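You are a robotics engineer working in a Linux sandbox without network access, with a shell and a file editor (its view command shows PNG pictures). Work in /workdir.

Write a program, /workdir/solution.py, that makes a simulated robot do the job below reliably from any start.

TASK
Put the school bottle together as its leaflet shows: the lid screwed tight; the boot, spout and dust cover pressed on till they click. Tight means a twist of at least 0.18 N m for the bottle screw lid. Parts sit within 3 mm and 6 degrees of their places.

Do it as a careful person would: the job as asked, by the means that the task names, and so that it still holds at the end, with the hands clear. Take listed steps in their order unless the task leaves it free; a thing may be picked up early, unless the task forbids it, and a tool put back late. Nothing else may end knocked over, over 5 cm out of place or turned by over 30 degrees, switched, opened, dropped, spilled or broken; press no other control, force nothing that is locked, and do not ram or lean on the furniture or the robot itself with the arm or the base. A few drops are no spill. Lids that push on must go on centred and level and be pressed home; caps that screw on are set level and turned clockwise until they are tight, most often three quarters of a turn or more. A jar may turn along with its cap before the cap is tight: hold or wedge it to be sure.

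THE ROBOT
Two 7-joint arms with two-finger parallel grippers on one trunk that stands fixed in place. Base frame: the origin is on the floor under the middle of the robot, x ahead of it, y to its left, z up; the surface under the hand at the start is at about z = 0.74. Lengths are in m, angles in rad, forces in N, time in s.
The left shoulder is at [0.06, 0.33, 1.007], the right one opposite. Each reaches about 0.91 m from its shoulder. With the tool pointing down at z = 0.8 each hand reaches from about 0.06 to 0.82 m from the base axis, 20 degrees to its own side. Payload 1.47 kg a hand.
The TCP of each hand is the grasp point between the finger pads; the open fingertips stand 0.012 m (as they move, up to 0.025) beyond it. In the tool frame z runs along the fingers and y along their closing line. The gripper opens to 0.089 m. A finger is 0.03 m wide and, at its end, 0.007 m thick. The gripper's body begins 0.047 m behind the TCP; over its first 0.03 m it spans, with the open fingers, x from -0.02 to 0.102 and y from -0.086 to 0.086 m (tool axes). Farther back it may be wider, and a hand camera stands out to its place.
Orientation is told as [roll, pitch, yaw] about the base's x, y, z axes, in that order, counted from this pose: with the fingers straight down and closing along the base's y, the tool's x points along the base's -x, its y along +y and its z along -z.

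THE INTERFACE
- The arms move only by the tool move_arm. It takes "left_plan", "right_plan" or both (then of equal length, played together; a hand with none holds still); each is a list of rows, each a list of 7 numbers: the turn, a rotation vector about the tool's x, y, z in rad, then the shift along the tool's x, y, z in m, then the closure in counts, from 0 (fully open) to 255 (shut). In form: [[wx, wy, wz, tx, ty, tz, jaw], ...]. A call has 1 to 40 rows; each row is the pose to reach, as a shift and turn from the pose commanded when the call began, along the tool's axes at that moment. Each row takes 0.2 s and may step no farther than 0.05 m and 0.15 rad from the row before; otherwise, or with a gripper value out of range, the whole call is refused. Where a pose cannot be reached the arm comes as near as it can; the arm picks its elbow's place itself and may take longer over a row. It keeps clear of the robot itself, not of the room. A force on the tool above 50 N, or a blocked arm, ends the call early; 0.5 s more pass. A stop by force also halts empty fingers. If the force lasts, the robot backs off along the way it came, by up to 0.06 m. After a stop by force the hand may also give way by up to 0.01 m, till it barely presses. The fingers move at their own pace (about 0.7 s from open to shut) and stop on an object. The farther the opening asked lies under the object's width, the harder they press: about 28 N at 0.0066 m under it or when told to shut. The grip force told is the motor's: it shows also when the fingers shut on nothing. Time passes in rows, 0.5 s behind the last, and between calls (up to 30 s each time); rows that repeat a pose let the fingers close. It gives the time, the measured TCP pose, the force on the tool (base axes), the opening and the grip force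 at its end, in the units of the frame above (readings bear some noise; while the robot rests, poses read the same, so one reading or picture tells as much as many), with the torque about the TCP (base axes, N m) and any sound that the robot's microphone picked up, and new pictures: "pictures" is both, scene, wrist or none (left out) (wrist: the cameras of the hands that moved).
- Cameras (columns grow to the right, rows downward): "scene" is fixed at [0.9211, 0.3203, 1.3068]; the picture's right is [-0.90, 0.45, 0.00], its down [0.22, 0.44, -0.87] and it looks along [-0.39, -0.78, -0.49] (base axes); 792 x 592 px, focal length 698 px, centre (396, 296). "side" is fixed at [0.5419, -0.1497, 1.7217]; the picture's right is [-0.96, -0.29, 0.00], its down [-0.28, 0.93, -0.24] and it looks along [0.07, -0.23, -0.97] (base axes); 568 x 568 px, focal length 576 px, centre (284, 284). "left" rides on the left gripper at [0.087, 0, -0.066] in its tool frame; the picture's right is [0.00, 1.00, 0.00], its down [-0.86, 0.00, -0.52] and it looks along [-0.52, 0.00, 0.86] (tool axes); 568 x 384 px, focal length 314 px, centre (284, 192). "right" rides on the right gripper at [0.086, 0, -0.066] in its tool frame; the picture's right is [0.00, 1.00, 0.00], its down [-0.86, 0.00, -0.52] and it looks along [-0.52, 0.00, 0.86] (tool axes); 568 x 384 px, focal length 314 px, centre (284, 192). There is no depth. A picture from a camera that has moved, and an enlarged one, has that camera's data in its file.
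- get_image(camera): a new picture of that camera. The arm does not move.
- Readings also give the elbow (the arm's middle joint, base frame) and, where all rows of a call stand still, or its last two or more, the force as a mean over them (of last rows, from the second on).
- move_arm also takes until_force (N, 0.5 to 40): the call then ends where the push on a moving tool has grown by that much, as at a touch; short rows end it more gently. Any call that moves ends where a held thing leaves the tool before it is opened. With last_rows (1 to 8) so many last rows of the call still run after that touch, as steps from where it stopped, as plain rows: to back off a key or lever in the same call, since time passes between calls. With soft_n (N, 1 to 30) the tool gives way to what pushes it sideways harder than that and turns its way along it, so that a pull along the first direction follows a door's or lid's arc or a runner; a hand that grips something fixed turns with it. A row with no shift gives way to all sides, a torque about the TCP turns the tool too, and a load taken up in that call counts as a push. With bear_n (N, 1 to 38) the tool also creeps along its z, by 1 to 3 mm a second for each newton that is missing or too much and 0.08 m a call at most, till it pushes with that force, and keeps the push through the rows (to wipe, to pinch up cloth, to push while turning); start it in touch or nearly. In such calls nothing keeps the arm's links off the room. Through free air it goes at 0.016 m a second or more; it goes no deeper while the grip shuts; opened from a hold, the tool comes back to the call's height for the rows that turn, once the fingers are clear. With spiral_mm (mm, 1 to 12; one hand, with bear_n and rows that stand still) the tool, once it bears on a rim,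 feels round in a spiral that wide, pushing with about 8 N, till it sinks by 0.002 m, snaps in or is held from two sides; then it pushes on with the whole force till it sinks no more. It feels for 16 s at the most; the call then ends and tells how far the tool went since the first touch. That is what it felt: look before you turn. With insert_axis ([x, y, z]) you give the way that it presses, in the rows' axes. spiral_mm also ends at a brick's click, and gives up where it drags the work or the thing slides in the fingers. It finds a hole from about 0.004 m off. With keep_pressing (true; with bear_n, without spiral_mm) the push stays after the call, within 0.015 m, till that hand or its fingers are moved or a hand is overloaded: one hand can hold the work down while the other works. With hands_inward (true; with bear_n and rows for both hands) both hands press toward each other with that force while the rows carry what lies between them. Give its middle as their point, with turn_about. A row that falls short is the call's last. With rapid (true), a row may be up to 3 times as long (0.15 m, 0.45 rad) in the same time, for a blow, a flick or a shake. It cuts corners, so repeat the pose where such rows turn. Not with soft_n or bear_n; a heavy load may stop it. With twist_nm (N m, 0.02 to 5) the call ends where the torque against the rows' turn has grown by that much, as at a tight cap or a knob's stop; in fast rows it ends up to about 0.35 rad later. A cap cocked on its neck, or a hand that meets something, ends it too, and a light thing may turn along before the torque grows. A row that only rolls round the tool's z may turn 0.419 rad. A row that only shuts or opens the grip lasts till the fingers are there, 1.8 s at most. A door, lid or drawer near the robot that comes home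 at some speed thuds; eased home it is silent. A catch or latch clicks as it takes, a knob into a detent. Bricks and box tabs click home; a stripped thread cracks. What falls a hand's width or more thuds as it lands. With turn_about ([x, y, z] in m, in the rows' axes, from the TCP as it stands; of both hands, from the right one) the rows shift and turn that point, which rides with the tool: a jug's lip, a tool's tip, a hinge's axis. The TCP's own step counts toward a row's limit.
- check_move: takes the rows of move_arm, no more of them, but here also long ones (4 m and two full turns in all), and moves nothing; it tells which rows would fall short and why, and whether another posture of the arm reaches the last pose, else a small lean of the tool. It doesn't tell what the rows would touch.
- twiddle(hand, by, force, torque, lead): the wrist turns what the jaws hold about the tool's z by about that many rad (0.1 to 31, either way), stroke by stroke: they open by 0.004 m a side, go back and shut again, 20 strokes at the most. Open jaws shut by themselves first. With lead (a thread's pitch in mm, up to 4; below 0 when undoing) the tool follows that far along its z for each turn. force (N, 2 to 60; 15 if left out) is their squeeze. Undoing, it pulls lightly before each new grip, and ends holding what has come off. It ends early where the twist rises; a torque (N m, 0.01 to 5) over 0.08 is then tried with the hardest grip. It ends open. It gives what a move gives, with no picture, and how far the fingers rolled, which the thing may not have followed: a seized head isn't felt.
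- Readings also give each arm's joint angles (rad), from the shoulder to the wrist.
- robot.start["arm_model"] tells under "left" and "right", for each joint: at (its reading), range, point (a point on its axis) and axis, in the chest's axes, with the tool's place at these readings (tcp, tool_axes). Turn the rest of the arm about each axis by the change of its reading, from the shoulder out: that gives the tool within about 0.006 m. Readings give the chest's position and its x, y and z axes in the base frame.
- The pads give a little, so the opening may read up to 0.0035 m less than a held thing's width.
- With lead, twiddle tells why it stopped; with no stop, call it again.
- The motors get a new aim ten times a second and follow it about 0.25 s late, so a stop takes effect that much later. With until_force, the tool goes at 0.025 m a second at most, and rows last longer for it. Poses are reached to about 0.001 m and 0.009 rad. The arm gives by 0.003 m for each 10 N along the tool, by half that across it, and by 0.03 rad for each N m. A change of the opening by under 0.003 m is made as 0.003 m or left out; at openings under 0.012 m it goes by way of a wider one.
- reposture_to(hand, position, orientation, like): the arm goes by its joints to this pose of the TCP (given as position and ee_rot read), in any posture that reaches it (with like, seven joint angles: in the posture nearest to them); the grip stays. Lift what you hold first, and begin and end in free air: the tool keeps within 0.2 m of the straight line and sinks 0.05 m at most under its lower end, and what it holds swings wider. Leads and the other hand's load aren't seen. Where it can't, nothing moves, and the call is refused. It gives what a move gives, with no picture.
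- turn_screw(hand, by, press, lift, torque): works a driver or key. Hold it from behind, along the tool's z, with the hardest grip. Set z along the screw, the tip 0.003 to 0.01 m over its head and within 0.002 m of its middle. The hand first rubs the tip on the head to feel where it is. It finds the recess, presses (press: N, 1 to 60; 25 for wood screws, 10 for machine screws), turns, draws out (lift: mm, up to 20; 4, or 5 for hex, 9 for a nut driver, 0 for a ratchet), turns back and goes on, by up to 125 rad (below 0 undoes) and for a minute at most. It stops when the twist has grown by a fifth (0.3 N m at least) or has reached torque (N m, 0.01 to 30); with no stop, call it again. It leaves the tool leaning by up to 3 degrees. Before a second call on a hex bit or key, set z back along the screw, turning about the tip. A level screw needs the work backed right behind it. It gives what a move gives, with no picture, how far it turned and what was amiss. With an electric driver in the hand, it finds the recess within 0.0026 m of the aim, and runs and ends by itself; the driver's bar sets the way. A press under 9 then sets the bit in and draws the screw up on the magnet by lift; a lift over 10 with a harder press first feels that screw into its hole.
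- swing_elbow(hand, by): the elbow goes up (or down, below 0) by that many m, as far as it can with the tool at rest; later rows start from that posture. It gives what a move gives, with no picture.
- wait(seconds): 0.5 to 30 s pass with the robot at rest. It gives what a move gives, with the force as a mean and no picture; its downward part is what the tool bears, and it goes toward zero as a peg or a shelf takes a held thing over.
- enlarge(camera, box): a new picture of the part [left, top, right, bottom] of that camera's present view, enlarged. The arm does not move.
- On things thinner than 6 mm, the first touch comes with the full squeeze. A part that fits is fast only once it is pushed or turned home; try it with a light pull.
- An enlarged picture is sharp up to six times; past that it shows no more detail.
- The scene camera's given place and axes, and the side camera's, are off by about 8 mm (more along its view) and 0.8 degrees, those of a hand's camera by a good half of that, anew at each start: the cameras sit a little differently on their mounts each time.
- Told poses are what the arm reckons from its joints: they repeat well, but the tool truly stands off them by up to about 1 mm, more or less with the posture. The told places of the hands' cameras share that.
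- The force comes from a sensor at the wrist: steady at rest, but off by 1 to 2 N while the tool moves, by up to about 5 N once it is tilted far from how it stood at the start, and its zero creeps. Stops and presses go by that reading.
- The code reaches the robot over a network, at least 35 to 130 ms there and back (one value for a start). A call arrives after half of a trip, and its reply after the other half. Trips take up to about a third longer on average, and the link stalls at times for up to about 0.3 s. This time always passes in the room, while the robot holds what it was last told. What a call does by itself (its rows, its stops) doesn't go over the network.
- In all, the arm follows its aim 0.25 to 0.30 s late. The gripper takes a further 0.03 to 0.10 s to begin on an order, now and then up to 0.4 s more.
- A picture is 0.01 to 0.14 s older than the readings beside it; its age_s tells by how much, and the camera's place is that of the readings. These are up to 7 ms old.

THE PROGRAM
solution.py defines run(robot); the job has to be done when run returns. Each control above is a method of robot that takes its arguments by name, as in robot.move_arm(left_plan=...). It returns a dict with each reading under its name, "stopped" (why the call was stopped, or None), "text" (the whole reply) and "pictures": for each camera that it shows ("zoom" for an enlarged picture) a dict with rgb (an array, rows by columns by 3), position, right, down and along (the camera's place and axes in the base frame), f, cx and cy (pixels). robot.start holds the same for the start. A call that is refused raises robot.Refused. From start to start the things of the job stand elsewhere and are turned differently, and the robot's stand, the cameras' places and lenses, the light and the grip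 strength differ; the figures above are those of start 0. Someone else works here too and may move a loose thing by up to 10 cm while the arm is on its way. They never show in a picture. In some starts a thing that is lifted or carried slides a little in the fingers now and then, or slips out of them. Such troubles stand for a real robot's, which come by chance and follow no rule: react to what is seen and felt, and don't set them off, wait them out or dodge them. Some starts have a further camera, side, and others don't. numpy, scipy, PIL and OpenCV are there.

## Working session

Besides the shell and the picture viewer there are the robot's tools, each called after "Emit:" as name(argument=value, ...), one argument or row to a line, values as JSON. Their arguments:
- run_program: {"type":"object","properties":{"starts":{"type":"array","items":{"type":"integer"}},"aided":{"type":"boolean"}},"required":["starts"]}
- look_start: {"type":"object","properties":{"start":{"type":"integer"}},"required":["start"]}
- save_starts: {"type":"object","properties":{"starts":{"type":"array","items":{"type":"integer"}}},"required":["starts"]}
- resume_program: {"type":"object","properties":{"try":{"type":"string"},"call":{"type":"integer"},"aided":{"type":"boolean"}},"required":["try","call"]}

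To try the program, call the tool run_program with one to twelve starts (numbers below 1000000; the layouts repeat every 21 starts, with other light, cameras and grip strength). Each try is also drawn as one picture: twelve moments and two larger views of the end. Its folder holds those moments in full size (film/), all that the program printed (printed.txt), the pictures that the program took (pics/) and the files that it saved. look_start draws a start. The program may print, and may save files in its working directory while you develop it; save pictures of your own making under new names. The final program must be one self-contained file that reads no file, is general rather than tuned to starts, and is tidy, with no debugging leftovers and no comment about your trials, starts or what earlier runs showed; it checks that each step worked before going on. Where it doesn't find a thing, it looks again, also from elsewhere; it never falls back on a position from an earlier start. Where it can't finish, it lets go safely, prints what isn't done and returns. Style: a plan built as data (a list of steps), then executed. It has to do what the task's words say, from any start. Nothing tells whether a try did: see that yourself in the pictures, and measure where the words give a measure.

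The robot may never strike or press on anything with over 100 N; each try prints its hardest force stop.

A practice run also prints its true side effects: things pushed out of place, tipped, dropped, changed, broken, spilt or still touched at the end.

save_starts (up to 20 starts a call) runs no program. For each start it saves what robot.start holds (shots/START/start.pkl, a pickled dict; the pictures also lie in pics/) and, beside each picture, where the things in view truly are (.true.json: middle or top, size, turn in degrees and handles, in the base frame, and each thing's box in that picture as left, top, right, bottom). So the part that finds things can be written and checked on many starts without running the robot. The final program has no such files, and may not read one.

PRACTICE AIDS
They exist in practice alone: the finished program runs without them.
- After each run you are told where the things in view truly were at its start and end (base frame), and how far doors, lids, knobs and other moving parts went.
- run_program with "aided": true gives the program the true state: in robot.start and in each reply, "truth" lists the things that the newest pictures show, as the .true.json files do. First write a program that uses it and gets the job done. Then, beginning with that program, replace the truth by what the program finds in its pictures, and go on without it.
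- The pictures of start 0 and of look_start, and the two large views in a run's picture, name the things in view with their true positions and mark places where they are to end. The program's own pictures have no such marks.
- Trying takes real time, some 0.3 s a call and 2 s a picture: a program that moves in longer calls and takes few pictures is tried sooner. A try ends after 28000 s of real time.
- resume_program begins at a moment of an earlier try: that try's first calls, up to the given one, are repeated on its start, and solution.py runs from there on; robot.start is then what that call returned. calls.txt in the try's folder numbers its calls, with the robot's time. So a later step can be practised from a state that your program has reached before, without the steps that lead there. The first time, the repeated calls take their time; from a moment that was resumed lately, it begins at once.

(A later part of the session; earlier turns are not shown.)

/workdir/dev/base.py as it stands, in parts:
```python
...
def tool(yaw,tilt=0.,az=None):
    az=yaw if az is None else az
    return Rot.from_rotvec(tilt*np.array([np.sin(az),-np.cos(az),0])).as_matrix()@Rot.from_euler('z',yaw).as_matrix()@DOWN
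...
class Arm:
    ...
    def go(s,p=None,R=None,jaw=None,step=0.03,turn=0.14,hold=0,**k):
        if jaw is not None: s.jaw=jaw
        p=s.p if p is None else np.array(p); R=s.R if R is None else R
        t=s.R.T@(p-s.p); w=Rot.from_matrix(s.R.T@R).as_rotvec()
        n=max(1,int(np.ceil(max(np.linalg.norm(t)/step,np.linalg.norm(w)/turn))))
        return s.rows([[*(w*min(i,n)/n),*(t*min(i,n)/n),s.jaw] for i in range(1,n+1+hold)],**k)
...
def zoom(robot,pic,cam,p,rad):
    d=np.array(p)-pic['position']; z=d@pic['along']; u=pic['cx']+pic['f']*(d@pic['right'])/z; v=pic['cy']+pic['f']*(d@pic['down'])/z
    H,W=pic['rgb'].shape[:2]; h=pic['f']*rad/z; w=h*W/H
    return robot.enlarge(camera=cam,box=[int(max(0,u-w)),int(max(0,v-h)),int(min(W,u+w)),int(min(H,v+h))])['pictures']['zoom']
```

```bash
cd /workdir; cat > dev/x6.py <<'E'
def run(robot):
    A=Arm(robot,'right'); L=Arm(robot,'left'); out=[]
    s0=(A.p.copy(),A.R.copy(),L.p.copy())
    L.go([0.35,0.25,1.08],tool(0.5),step=.04)
    A.go([A.p[0],A.p[1],1.06])
    for yaw,p in ((0.35,(.50,-.36)),(1.7,(.63,-.50)),(3.1,(.68,-.30)),(4.6,(.65,-.20))):
        A.go([*p,1.06],tool(yaw),hold=3,step=.04)
        r=robot.get_image(camera='right'); out.append(dict(pic=r['pictures']['right'],truth=r.get('truth'),p=A.p,R=A.R,q=A.q))
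    pickle.dump(dict(views=out,truth=robot.start.get('truth')),open('survey.pkl','wb'))
    print(s0[0],s0[2],robot.start['right_ee_rot'],robot.start['left_ee_rot'],list(robot.start['pictures']))
E
cat dev/base.py dev/x6.py > solution.py
```

```text
(no output)
```

Emit:
run_program(
  starts=[0,1,2,3,5,6],
  aided=true,
)

```text
start 0: the program ran to its end; ended at 16 s after 10 calls; force stops 0; side effects: none; picture: runs/012_start0/film.png
truly, at the start (base frame, m): bottle boot middle [0.628, -0.436, 0.755], turned -120.0 degrees; grip band middle [0.656, -0.562, 0.751], turned -36.0 degrees; carry loop middle [0.463, -0.378, 0.744], turned -85.0 degrees; fruit basket insert middle [0.731, -0.411, 0.771], turned -61.0 degrees; school bottle middle [0.835, -0.219, 0.813], turned -171.0 degrees; bottle screw lid middle [0.542, -0.491, 0.755], turned -123.0 degrees; drinking spout middle [0.631, -0.238, 0.752], turned -135.0 degrees; dust cover middle [0.677, -0.321, 0.757], turned -164.0 degrees; green felt marker middle [0.302, -0.588, 0.748], turned -41.0 degrees; pink felt marker middle [0.338, -0.624, 0.748], turned -48.0 degrees; red felt marker middle [0.383, -0.668, 0.748], turned -43.0 degrees; purple marker cap middle [0.194, -0.648, 0.759], turned -45.0 degrees; yellow marker cap middle [0.238, -0.691, 0.759], turned -45.0 degrees; blue felt marker middle [0.419, -0.705, 0.748], turned -49.0 degrees; red marker cap middle [0.154, -0.687, 0.759], turned -45.0 degrees; pink marker cap middle [0.198, -0.731, 0.759], turned -45.0 degrees
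truly, at the end (base frame, m): bottle boot middle [0.628, -0.436, 0.755], turned -120.0 degrees; grip band middle [0.656, -0.562, 0.751], turned -36.0 degrees; carry loop middle [0.463, -0.378, 0.744], turned -85.0 degrees; fruit basket insert middle [0.731, -0.411, 0.771], turned -61.0 degrees; school bottle middle [0.835, -0.219, 0.813], turned -171.0 degrees; bottle screw lid middle [0.542, -0.491, 0.755], turned -123.0 degrees; drinking spout middle [0.631, -0.238, 0.752], turned -135.0 degrees; dust cover middle [0.677, -0.321, 0.757], turned -164.0 degrees; packed supply bin middle [0.673, 0.43, 0.906], turned -51.0 degrees; backpack middle [0.632, 0.379, 0.796], turned 135.0 degrees
[ 0.3383 -0.4729  1.0313] [ 0.4623 -0.0241  1.0834] [0.0, 0.0, 0.0] [0.0, 0.0, 0.002] ['scene', 'right', 'left', 'side']

start 1: the program ran to its end; ended at 16 s after 10 calls; force stops 0; side effects: none; picture: runs/012_start1/film.png
truly, at the start (base frame, m): bottle boot middle [0.612, -0.397, 0.755], turned -155.0 degrees; grip band middle [0.633, -0.585, 0.751], turned -23.0 degrees; carry loop middle [0.499, -0.345, 0.744], turned -120.0 degrees; fruit basket insert middle [0.724, -0.258, 0.771], turned -24.0 degrees; school bottle middle [0.755, -0.161, 0.813], turned -118.0 degrees; bottle screw lid middle [0.501, -0.486, 0.755], turned -133.0 degrees; drinking spout middle [0.556, -0.273, 0.752], turned -118.0 degrees; dust cover middle [0.684, -0.346, 0.757], turned -113.0 degrees; green felt marker middle [0.302, -0.588, 0.748], turned -41.0 degrees; pink felt marker middle [0.338, -0.624, 0.748], turned -48.0 degrees; red felt marker middle [0.383, -0.668, 0.748], turned -43.0 degrees; blue felt marker middle [0.419, -0.705, 0.748], turned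 -49.0 degrees; marker box middle [0.643, 0.388, 0.923], turned -51.0 degrees; yellow marker cap middle [0.238, -0.691, 0.759], turned -45.0 degrees; purple marker cap middle [0.194, -0.648, 0.759], turned -45.0 degrees
truly, at the end (base frame, m): bottle boot middle [0.612, -0.397, 0.755], turned -155.0 degrees; grip band middle [0.633, -0.585, 0.751], turned -23.0 degrees; carry loop middle [0.499, -0.345, 0.744], turned -120.0 degrees; fruit basket insert middle [0.724, -0.258, 0.771], turned -24.0 degrees; school bottle middle [0.755, -0.161, 0.813], turned -118.0 degrees; bottle screw lid middle [0.501, -0.486, 0.755], turned -133.0 degrees; drinking spout middle [0.556, -0.273, 0.752], turned -118.0 degrees; dust cover middle [0.684, -0.346, 0.757], turned -113.0 degrees; marker box middle [0.643, 0.388, 0.923], turned -51.0 degrees; two-dozen pencil box middle [0.656, 0.413, 0.949], turned -51.0 degrees; pencil pouch middle [0.683, 0.435, 0.937], turned -51.0 degrees; packed supply bin middle [0.673, 0.43, 0.906], turned -51.0 degrees; backpack middle [0.632, 0.379, 0.796], turned 135.0 degrees
[ 0.4438 -0.4747  1.0911] [ 0.4995 -0.0218  1.0057] [0.0, -0.002, 0.0] [0.0, 0.0, 0.0] ['scene', 'right', 'left', 'side']

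start 2: the program ran to its end; ended at 17 s after 10 calls; force stops 0; side effects: none; picture: runs/012_start2/film.png
truly, at the start (base frame, m): bottle boot middle [0.612, -0.411, 0.755], turned -118.0 degrees; grip band middle [0.542, -0.486, 0.751], turned -13.0 degrees; carry loop middle [0.429, -0.412, 0.744], turned -95.0 degrees; fruit basket insert middle [0.734, -0.311, 0.771], turned -58.0 degrees; school bottle middle [0.694, -0.155, 0.813], turned -113.0 degrees; bottle screw lid middle [0.672, -0.487, 0.755], turned -119.0 degrees; drinking spout middle [0.652, -0.296, 0.752], turned -119.0 degrees; dust cover middle [0.558, -0.291, 0.757], turned -133.0 degrees; green felt marker middle [0.302, -0.588, 0.748], turned -41.0 degrees; pink felt marker middle [0.338, -0.624, 0.748], turned -48.0 degrees; red felt marker middle [0.382, -0.669, 0.748], turned -43.0 degrees; purple marker cap middle [0.194, -0.648, 0.759], turned -45.0 degrees; yellow marker cap middle [0.238, -0.692, 0.759], turned -45.0 degrees; blue felt marker middle [0.419, -0.705, 0.748], turned -49.0 degrees; red marker cap middle [0.154, -0.687, 0.759], turned -45.0 degrees; pink marker cap middle [0.198, -0.731, 0.759], turned -45.0 degrees
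truly, at the end (base frame, m): bottle boot middle [0.612, -0.411, 0.755], turned -118.0 degrees; grip band middle [0.542, -0.486, 0.751], turned -13.0 degrees; carry loop middle [0.429, -0.412, 0.744], turned -95.0 degrees; fruit basket insert middle [0.734, -0.311, 0.771], turned -58.0 degrees; school bottle middle [0.694, -0.155, 0.813], turned -113.0 degrees; bottle screw lid middle [0.672, -0.487, 0.755], turned -119.0 degrees; drinking spout middle [0.652, -0.296, 0.752], turned -119.0 degrees; dust cover middle [0.558, -0.291, 0.757], turned -133.0 degrees; packed supply bin middle [0.673, 0.43, 0.906], turned -51.0 degrees; backpack middle [0.632, 0.379, 0.796], turned 135.0 degrees
[ 0.3232 -0.4977  1.0328] [ 0.3895 -0.0379  1.0688] [0.0, 0.002, 0.003] [0.0, 0.0, 0.0] ['scene', 'right', 'left', 'side']

start 3: the program ran to its end; ended at 16 s after 10 calls; force stops 0; side effects: none; picture: runs/012_start3/film.png
truly, at the start (base frame, m): bottle boot middle [0.701, -0.393, 0.755], turned -102.0 degrees; grip band middle [0.569, -0.544, 0.751], turned -15.0 degrees; carry loop middle [0.463, -0.422, 0.744], turned -127.0 degrees; fruit basket insert middle [0.773, -0.277, 0.771], turned -55.0 degrees; school bottle middle [0.864, -0.217, 0.813], turned -163.0 degrees; bottle screw lid middle [0.613, -0.429, 0.755], turned -139.0 degrees; drinking spout middle [0.697, -0.247, 0.752], turned -122.0 degrees; dust cover middle [0.508, -0.314, 0.757], turned -152.0 degrees; green felt marker middle [0.302, -0.588, 0.748], turned -41.0 degrees; pink felt marker middle [0.338, -0.624, 0.748], turned -48.0 degrees; red felt marker middle [0.382, -0.669, 0.748], turned -43.0 degrees; blue felt marker middle [0.419, -0.705, 0.748], turned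 -49.0 degrees; yellow marker cap middle [0.238, -0.692, 0.759], turned -45.0 degrees; purple marker cap middle [0.194, -0.648, 0.759], turned -45.0 degrees; pink marker cap middle [0.198, -0.731, 0.759], turned -45.0 degrees; red marker cap middle [0.154, -0.687, 0.759], turned -45.0 degrees
truly, at the end (base frame, m): bottle boot middle [0.701, -0.393, 0.755], turned -102.0 degrees; grip band middle [0.569, -0.544, 0.751], turned -15.0 degrees; carry loop middle [0.463, -0.422, 0.744], turned -127.0 degrees; fruit basket insert middle [0.773, -0.277, 0.771], turned -55.0 degrees; school bottle middle [0.864, -0.217, 0.813], turned -163.0 degrees; bottle screw lid middle [0.613, -0.429, 0.755], turned -139.0 degrees; drinking spout middle [0.697, -0.247, 0.752], turned -122.0 degrees; dust cover middle [0.508, -0.314, 0.757], turned -152.0 degrees; packed supply bin middle [0.673, 0.43, 0.906], turned -51.0 degrees; backpack middle [0.632, 0.379, 0.796], turned 135.0 degrees
[ 0.3984 -0.5019  1.0596] [ 0.3908 -0.0269  1.0905] [0.0, 0.0, 0.0] [0.0, 0.0, 0.0] ['scene', 'right', 'left', 'side']

start 5: the program ran to its end; ended at 16 s after 10 calls; force stops 0; side effects: none; picture: runs/012_start5/film.png
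truly, at the start (base frame, m): bottle boot middle [0.619, -0.41, 0.755], turned -120.0 degrees; grip band middle [0.687, -0.478, 0.751], turned -34.0 degrees; carry loop middle [0.441, -0.411, 0.744], turned -95.0 degrees; fruit basket insert middle [0.711, -0.332, 0.771], turned -63.0 degrees; school bottle middle [0.696, -0.173, 0.813], turned -152.0 degrees; bottle screw lid middle [0.515, -0.493, 0.755], turned -108.0 degrees; drinking spout middle [0.791, -0.259, 0.752], turned -121.0 degrees; dust cover middle [0.538, -0.3, 0.757], turned -123.0 degrees; green felt marker middle [0.302, -0.588, 0.748], turned -41.0 degrees; pink felt marker middle [0.338, -0.624, 0.748], turned -48.0 degrees; red felt marker middle [0.383, -0.668, 0.748], turned -43.0 degrees; blue felt marker middle [0.419, -0.705, 0.748], turned -49.0 degrees; school bottle leaflet middle [0.74, -0.648, 0.873], turned -132.0 degrees; purple marker cap middle [0.194, -0.648, 0.759], turned -45.0 degrees
truly, at the end (base frame, m): bottle boot middle [0.619, -0.41, 0.755], turned -120.0 degrees; grip band middle [0.687, -0.478, 0.751], turned -34.0 degrees; carry loop middle [0.441, -0.411, 0.744], turned -95.0 degrees; fruit basket insert middle [0.711, -0.332, 0.771], turned -63.0 degrees; school bottle middle [0.696, -0.173, 0.813], turned -152.0 degrees; bottle screw lid middle [0.515, -0.493, 0.755], turned -108.0 degrees; drinking spout middle [0.791, -0.259, 0.752], turned -121.0 degrees; dust cover middle [0.538, -0.3, 0.757], turned -123.0 degrees; packed supply bin middle [0.673, 0.43, 0.906], turned -51.0 degrees; backpack middle [0.632, 0.379, 0.796], turned 135.0 degrees
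[ 0.4406 -0.465   1.0506] [0.4627 0.0028 1.06  ] [0.0, 0.0, 0.002] [0.0, 0.0, 0.0] ['scene', 'right', 'left', 'side']

start 6: the program ran to its end; ended at 16 s after 10 calls; force stops 0; side effects: none; picture: runs/012_start6/film.png
truly, at the start (base frame, m): bottle boot middle [0.667, -0.358, 0.755], turned -107.0 degrees; grip band middle [0.63, -0.483, 0.751], turned -71.0 degrees; carry loop middle [0.492, -0.337, 0.744], turned -100.0 degrees; fruit basket insert middle [0.769, -0.287, 0.771], turned -43.0 degrees; school bottle middle [0.725, -0.18, 0.813], turned -165.0 degrees; bottle screw lid middle [0.543, -0.447, 0.755], turned -127.0 degrees; drinking spout middle [0.567, -0.256, 0.752], turned -126.0 degrees; dust cover middle [0.604, -0.309, 0.757], turned -136.0 degrees; pink felt marker middle [0.338, -0.624, 0.748], turned -48.0 degrees; green felt marker middle [0.302, -0.588, 0.748], turned -41.0 degrees; red felt marker middle [0.383, -0.668, 0.748], turned -43.0 degrees; blue felt marker middle [0.419, -0.705, 0.748], turned -49.0 degrees
truly, at the end (base frame, m): bottle boot middle [0.667, -0.358, 0.755], turned -107.0 degrees; grip band middle [0.63, -0.483, 0.751], turned -71.0 degrees; carry loop middle [0.492, -0.337, 0.744], turned -100.0 degrees; fruit basket insert middle [0.769, -0.287, 0.771], turned -43.0 degrees; school bottle middle [0.725, -0.18, 0.813], turned -165.0 degrees; bottle screw lid middle [0.543, -0.447, 0.755], turned -127.0 degrees; drinking spout middle [0.567, -0.256, 0.752], turned -126.0 degrees; dust cover middle [0.604, -0.309, 0.757], turned -136.0 degrees; packed supply bin middle [0.673, 0.43, 0.906], turned -51.0 degrees; backpack middle [0.632, 0.379, 0.796], turned 135.0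 degrees
[ 0.4803 -0.4558  1.0597] [ 0.4628 -0.0011  1.0266] [0.0, 0.0, 0.0] [0.0, 0.0, 0.002] ['scene', 'right', 'left', 'side']
```

```bash
cd /workdir; cat > dev/mont.py <<'E'
import sys,glob
from PIL import Image
def mont(ims,cols,out='dev/m0.png',scale=1):
    ims=[Image.open(i).convert('RGB') if isinstance(i,str) else Image.fromarray(i) for i in ims]
    w,h=int(ims[0].width*scale),int(ims[0].height*scale)
    W=Image.new('RGB',(w*cols,h*((len(ims)+cols-1)//cols)))
    for k,i in enumerate(ims): W.paste(i.resize((w,h),Image.LANCZOS),(w*(k%cols),h*(k//cols)))
    W.save(out)
if __name__=='__main__': mont(sys.argv[3:],int(sys.argv[1]),scale=float(sys.argv[2]))
E
python dev/mont.py 4 0.85 runs/012_start{0,1,3,5}/pics/00[1-4]_right.png
```

```text
Traceback (most recent call last):
  File "/workdir/dev/mont.py", line 9, in <module>
    if __name__=='__main__': mont(sys.argv[3:],int(sys.argv[1]),scale=float(sys.argv[2]))
                             ~~~~^^^^^^^^^^^^^^^^^^^^^^^^^^^^^^^^^^^^^^^^^^^^^^^^^^^^^^^^
  File "/workdir/dev/mont.py", line 4, in mont
    ims=[Image.open(i).convert('RGB') if isinstance(i,str) else Image.fromarray(i) for i in ims]
         ~~~~~~~~~~^^^
    fp = builtins.open(filename, "rb")
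FileNotFoundError: [Errno 2] No such file or directory: 'runs/012_start0/pics/00[1-4]_right.png'
```

View /workdir/dev/m0.png

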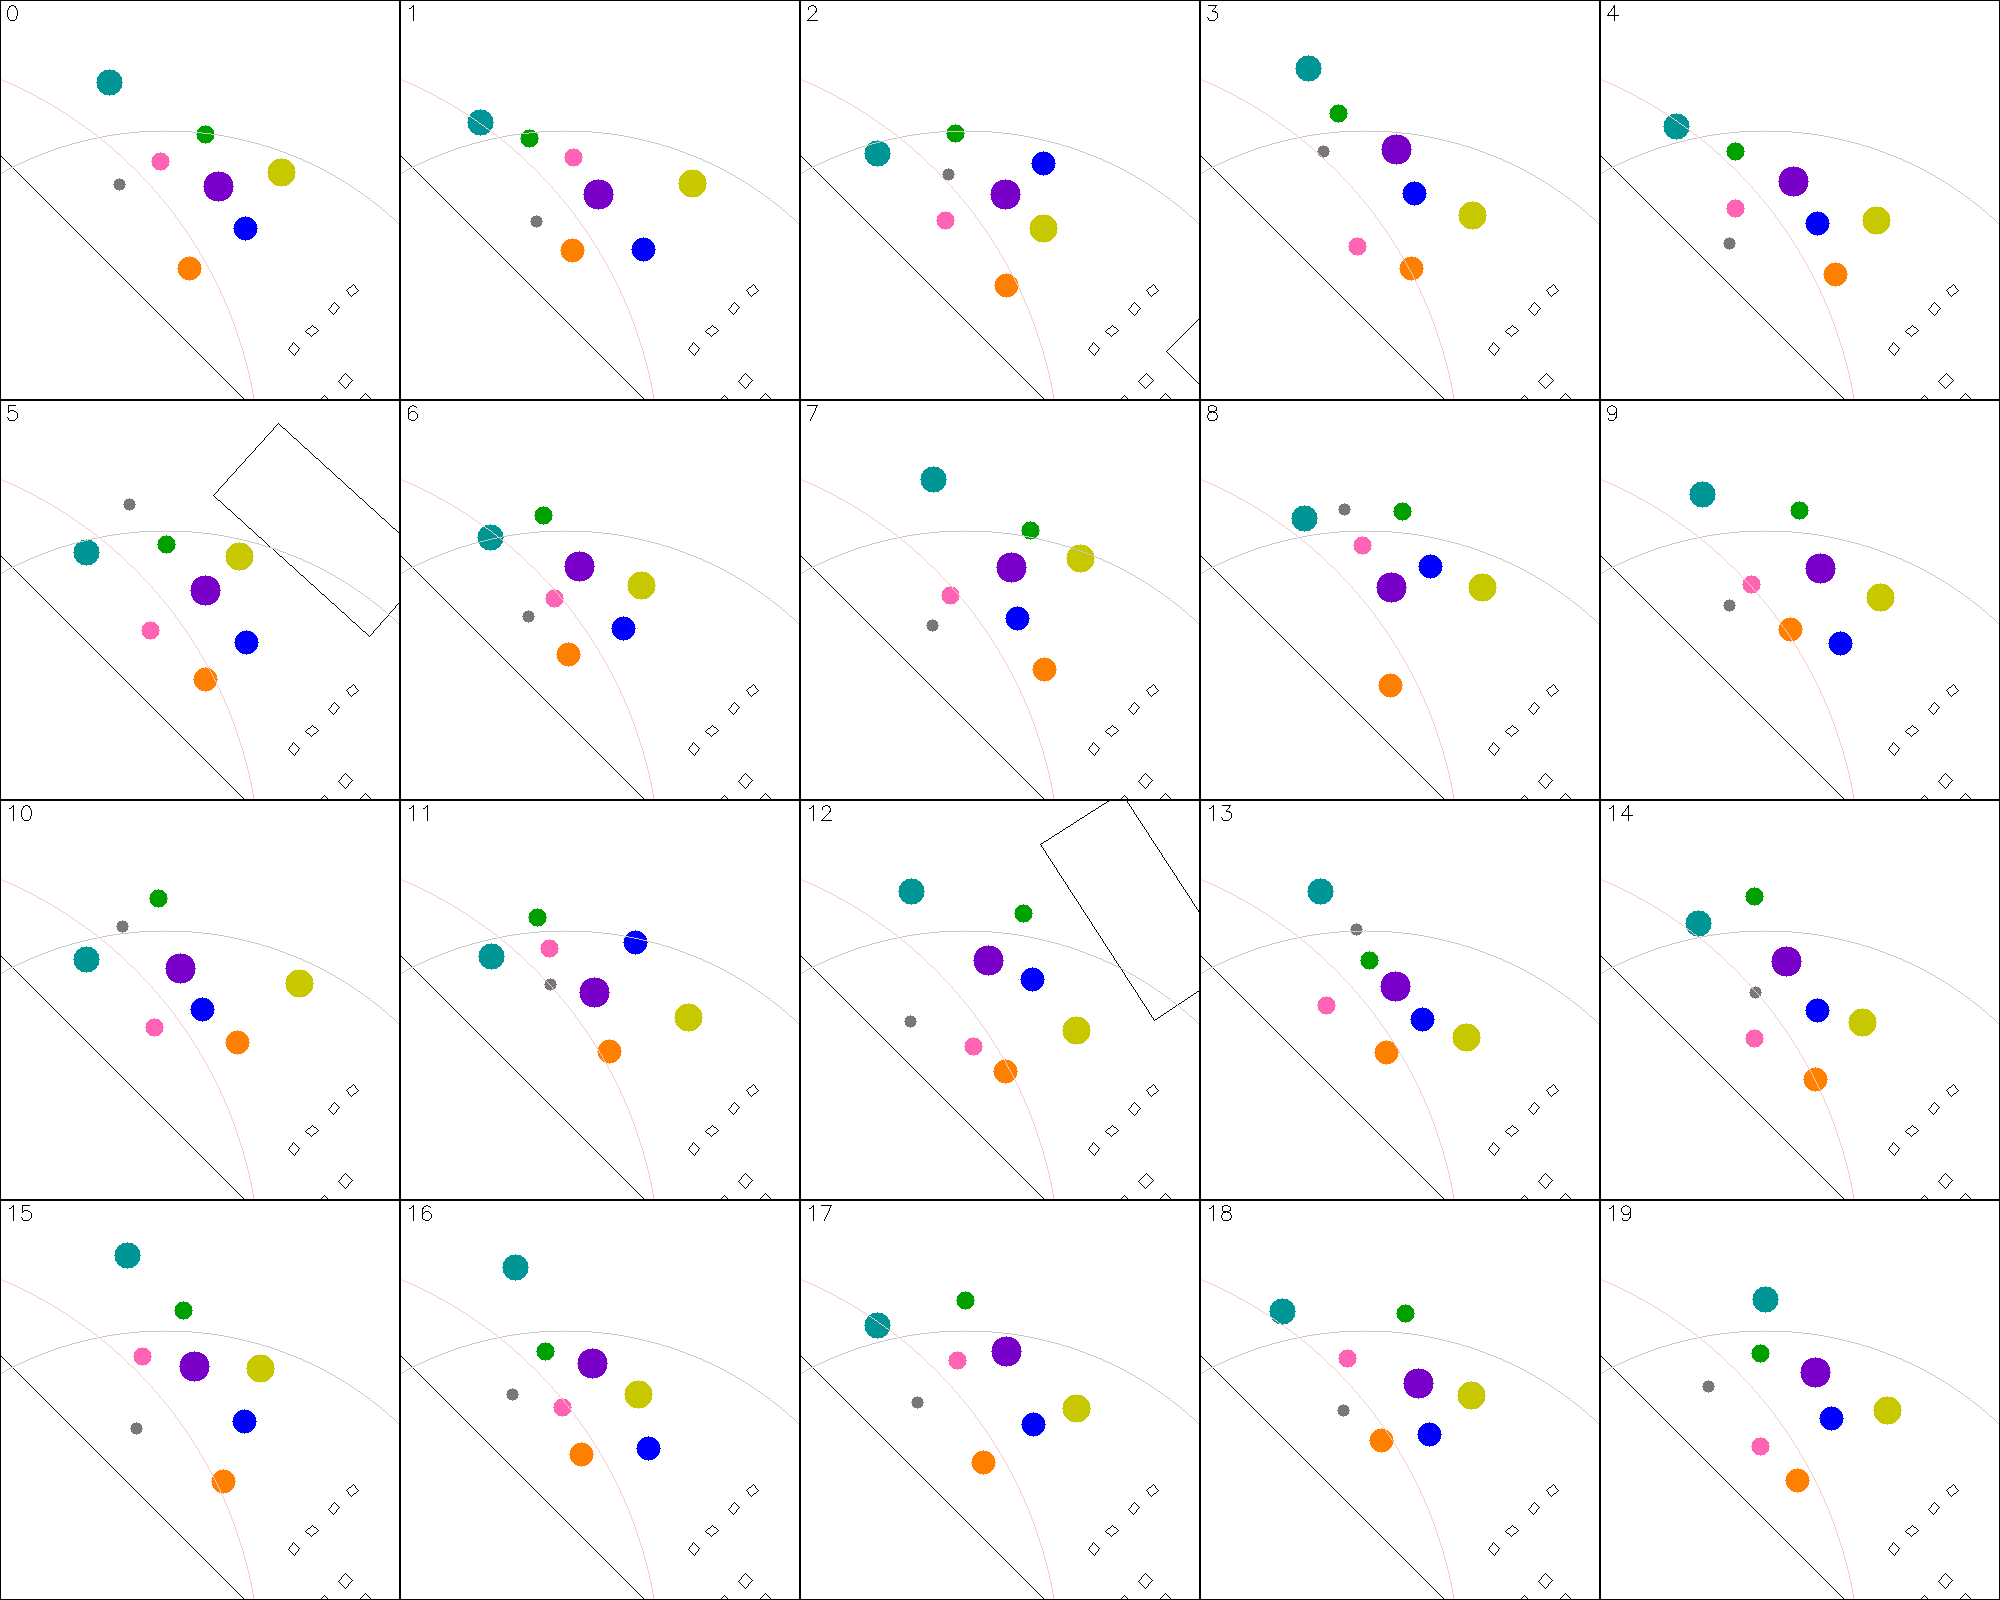

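```bash
cd /workdir; ls runs/012_start0 runs/012_start0/pics; python -c "
import sys,pickle; sys.path.insert(0,'dev')
from mont import mont
mont([v['pic']['rgb'] for s in (0,1,3,5) for v in pickle.load(open(f'runs/012_start{s}/survey.pkl','rb'))['views']],4,scale=.8)"
```

```text
runs/012_start0:
calls.txt
film
film.png
pics
printed.txt
solution.py
survey.pkl

runs/012_start0/pics:
000_left.json
000_left.png
000_right.json
000_right.png
000_scene.json
000_scene.png
000_side.json
000_side.png
005_right.json
005_right.png
007_right.json
007_right.png
010_right.json
010_right.png
012_right.json
012_right.png
```

View /workdir/dev/m0.png

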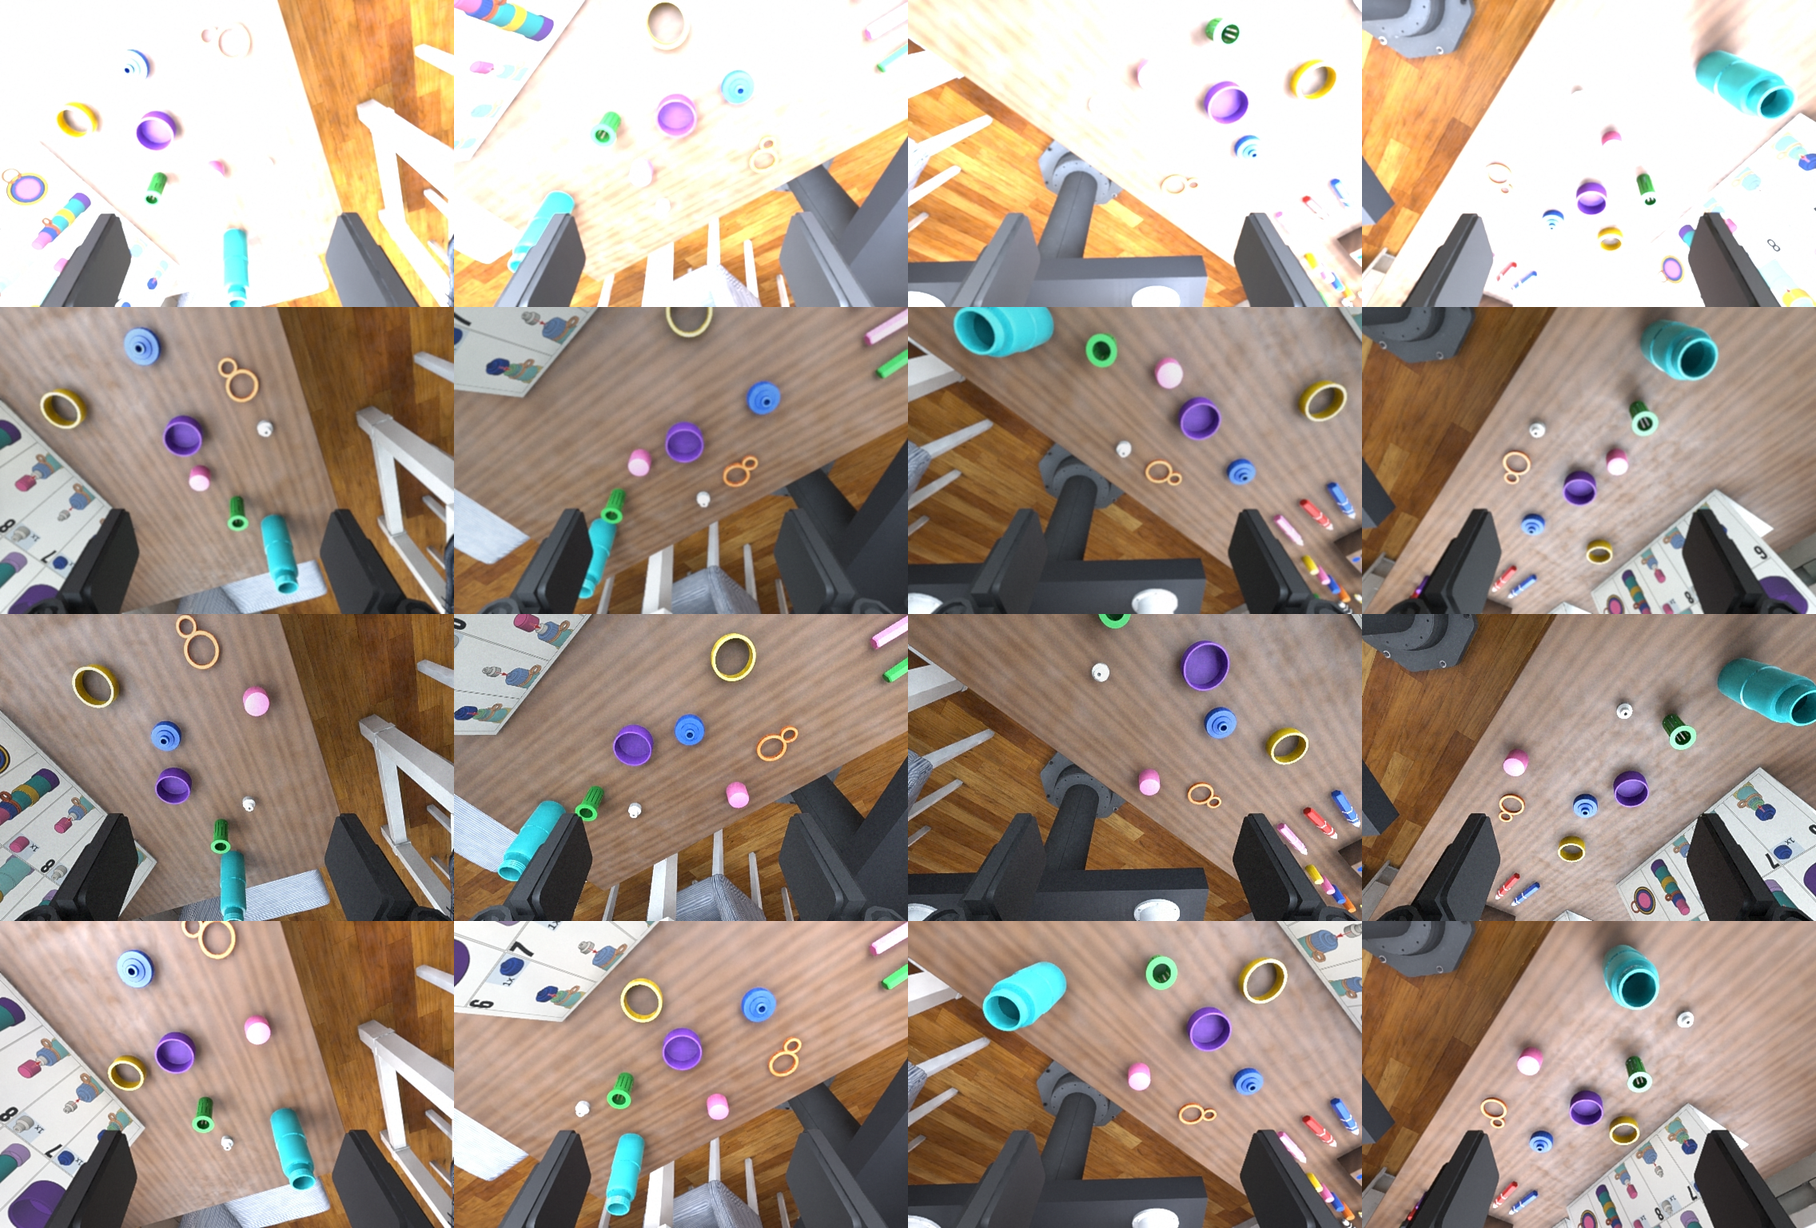

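```bash
cd /workdir; cat > dev/x7.py <<'E'
def run(robot):
    A=Arm(robot,'right'); out=[]
    A.go([.5,-.36,1.06],tool(.35),hold=3,step=.04)
    out.append(robot.get_image(camera='right')['pictures']['right'])
    for box in ([0,0,568,384],[0,0,284,192],[200,150,400,285],[150,120,250,188]):
        out.append(robot.enlarge(camera='right',box=box)['pictures']['zoom'])
    A.go([.62,-.25,.86],tool(.35),hold=3,step=.04)
    out.append(robot.get_image(camera='right')['pictures']['right'])
    out.append(zoom(robot,out[-1],'right',[.631,-.238,.752],.03))
    out.append(robot.get_image(camera='right')['pictures']['right'])
    pickle.dump(out,open('z.pkl','wb'))
    print([(round(float(o['rgb'].mean())),o['rgb'].shape,round(o['f'])) for o in out],list(out[0]))
E
cat dev/base.py dev/x7.py > solution.py
```

```text
(no output)
```

Emit:
run_program(
  starts=[0],
  aided=true,
)

```text
start 0: the program ran to its end; ended at 5 s after 10 calls; force stops 0; side effects: none; picture: runs/013_start0/film.png
truly, at the start (base frame, m): bottle boot middle [0.628, -0.436, 0.755], turned -120.0 degrees; grip band middle [0.656, -0.562, 0.751], turned -36.0 degrees; carry loop middle [0.463, -0.378, 0.744], turned -85.0 degrees; fruit basket insert middle [0.731, -0.411, 0.771], turned -61.0 degrees; school bottle middle [0.835, -0.219, 0.813], turned -171.0 degrees; bottle screw lid middle [0.542, -0.491, 0.755], turned -123.0 degrees; drinking spout middle [0.631, -0.238, 0.752], turned -135.0 degrees; dust cover middle [0.677, -0.321, 0.757], turned -164.0 degrees; green felt marker middle [0.302, -0.588, 0.748], turned -41.0 degrees; pink felt marker middle [0.338, -0.624, 0.748], turned -48.0 degrees; red felt marker middle [0.383, -0.668, 0.748], turned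 -43.0 degrees; purple marker cap middle [0.194, -0.648, 0.759], turned -45.0 degrees; yellow marker cap middle [0.238, -0.691, 0.759], turned -45.0 degrees; blue felt marker middle [0.419, -0.705, 0.748], turned -49.0 degrees; red marker cap middle [0.154, -0.687, 0.759], turned -45.0 degrees; pink marker cap middle [0.198, -0.731, 0.759], turned -45.0 degrees
truly, at the end (base frame, m): bottle boot middle [0.628, -0.436, 0.755], turned -120.0 degrees; grip band middle [0.656, -0.562, 0.751], turned -36.0 degrees; carry loop middle [0.463, -0.378, 0.744], turned -85.0 degrees; fruit basket insert middle [0.731, -0.411, 0.771], turned -61.0 degrees; school bottle middle [0.835, -0.219, 0.813], turned -171.0 degrees; bottle screw lid middle [0.542, -0.491, 0.755], turned -123.0 degrees; drinking spout middle [0.631, -0.238, 0.752], turned -135.0 degrees; dust cover middle [0.677, -0.321, 0.757], turned -164.0 degrees; school bottle leaflet middle [0.925, -0.529, 0.873], turned -129.0 degrees
[(225, (384, 568, 3), 314), (220, (384, 568, 3), 314), (246, (384, 568, 3), 628), (249, (384, 568, 3), 892), (231, (384, 568, 3), 1773), (229, (384, 568, 3), 314), (248, (384, 568, 3), 1282), (228, (384, 568, 3), 314)] ['position', 'right', 'down', 'along', 'f', 'cx', 'cy', 'age_s', 'rgb']
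```

```bash
cd /workdir; python -c "
import sys,pickle,glob; sys.path.insert(0,'dev')
from mont import mont
mont([v['rgb'] for v in pickle.load(open(sorted(glob.glob('runs/*/z.pkl'))[-1],'rb'))],4,scale=.6)
import numpy as np
for c in ('right','left','scene','side'):
    print(c,[int(np.median(pickle.load(open(f,'rb'))['pictures'][c]['rgb'])) for f in sorted(glob.glob('shots/*/start.pkl'),key=lambda f:int(f.split('/')[1]))])"
```

```text
right [254, 136, 130, 130, 154, 162, 135, 164, 124, 155, 136, 150, 143, 152, 144, 149, 145, 125, 150, 164, 167, 149, 136, 135, 150, 156, 122, 133, 123, 171, 143, 134, 143, 156, 137, 146, 143, 135, 140, 171, 151, 152, 127, 132, 141, 137, 125, 134, 119, 155, 169, 137, 145, 140, 149, 124, 139, 122, 132, 145]
left [82, 103, 81, 79, 79, 79, 90, 87, 88, 84, 86, 98, 80, 85, 81, 98, 89, 90, 105, 87, 85, 86, 85, 85, 93, 78, 78, 95, 87, 71, 84, 90, 92, 70, 74, 89, 87, 102, 91, 91, 88, 79, 97, 79, 90, 103, 91, 85, 83, 74, 97, 98, 88, 89, 85, 72, 85, 99, 82, 77]
scene [118, 116, 105, 109, 125, 116, 143, 143, 136, 130, 149, 112, 126, 130, 130, 109, 133, 141, 147, 132, 156, 111, 113, 140, 113, 151, 114, 105, 99, 126, 102, 116, 105, 125, 111, 123, 124, 121, 153, 136, 106, 136, 106, 131, 129, 119, 115, 112, 114, 110, 140, 109, 114, 129, 127, 108, 117, 95, 115, 113]
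side [146, 122, 137, 96, 148, 126, 102, 134, 119, 151, 129, 136, 120, 112, 115, 126, 115, 124, 144, 139, 106, 130, 102, 126, 116, 116, 131, 122, 135, 137, 128, 150, 114, 144, 131, 147, 109, 122, 114, 120, 122, 122, 131, 118, 98, 132, 129, 127, 114, 131, 123, 126, 95, 133, 123, 107, 112, 124, 136, 118]
```

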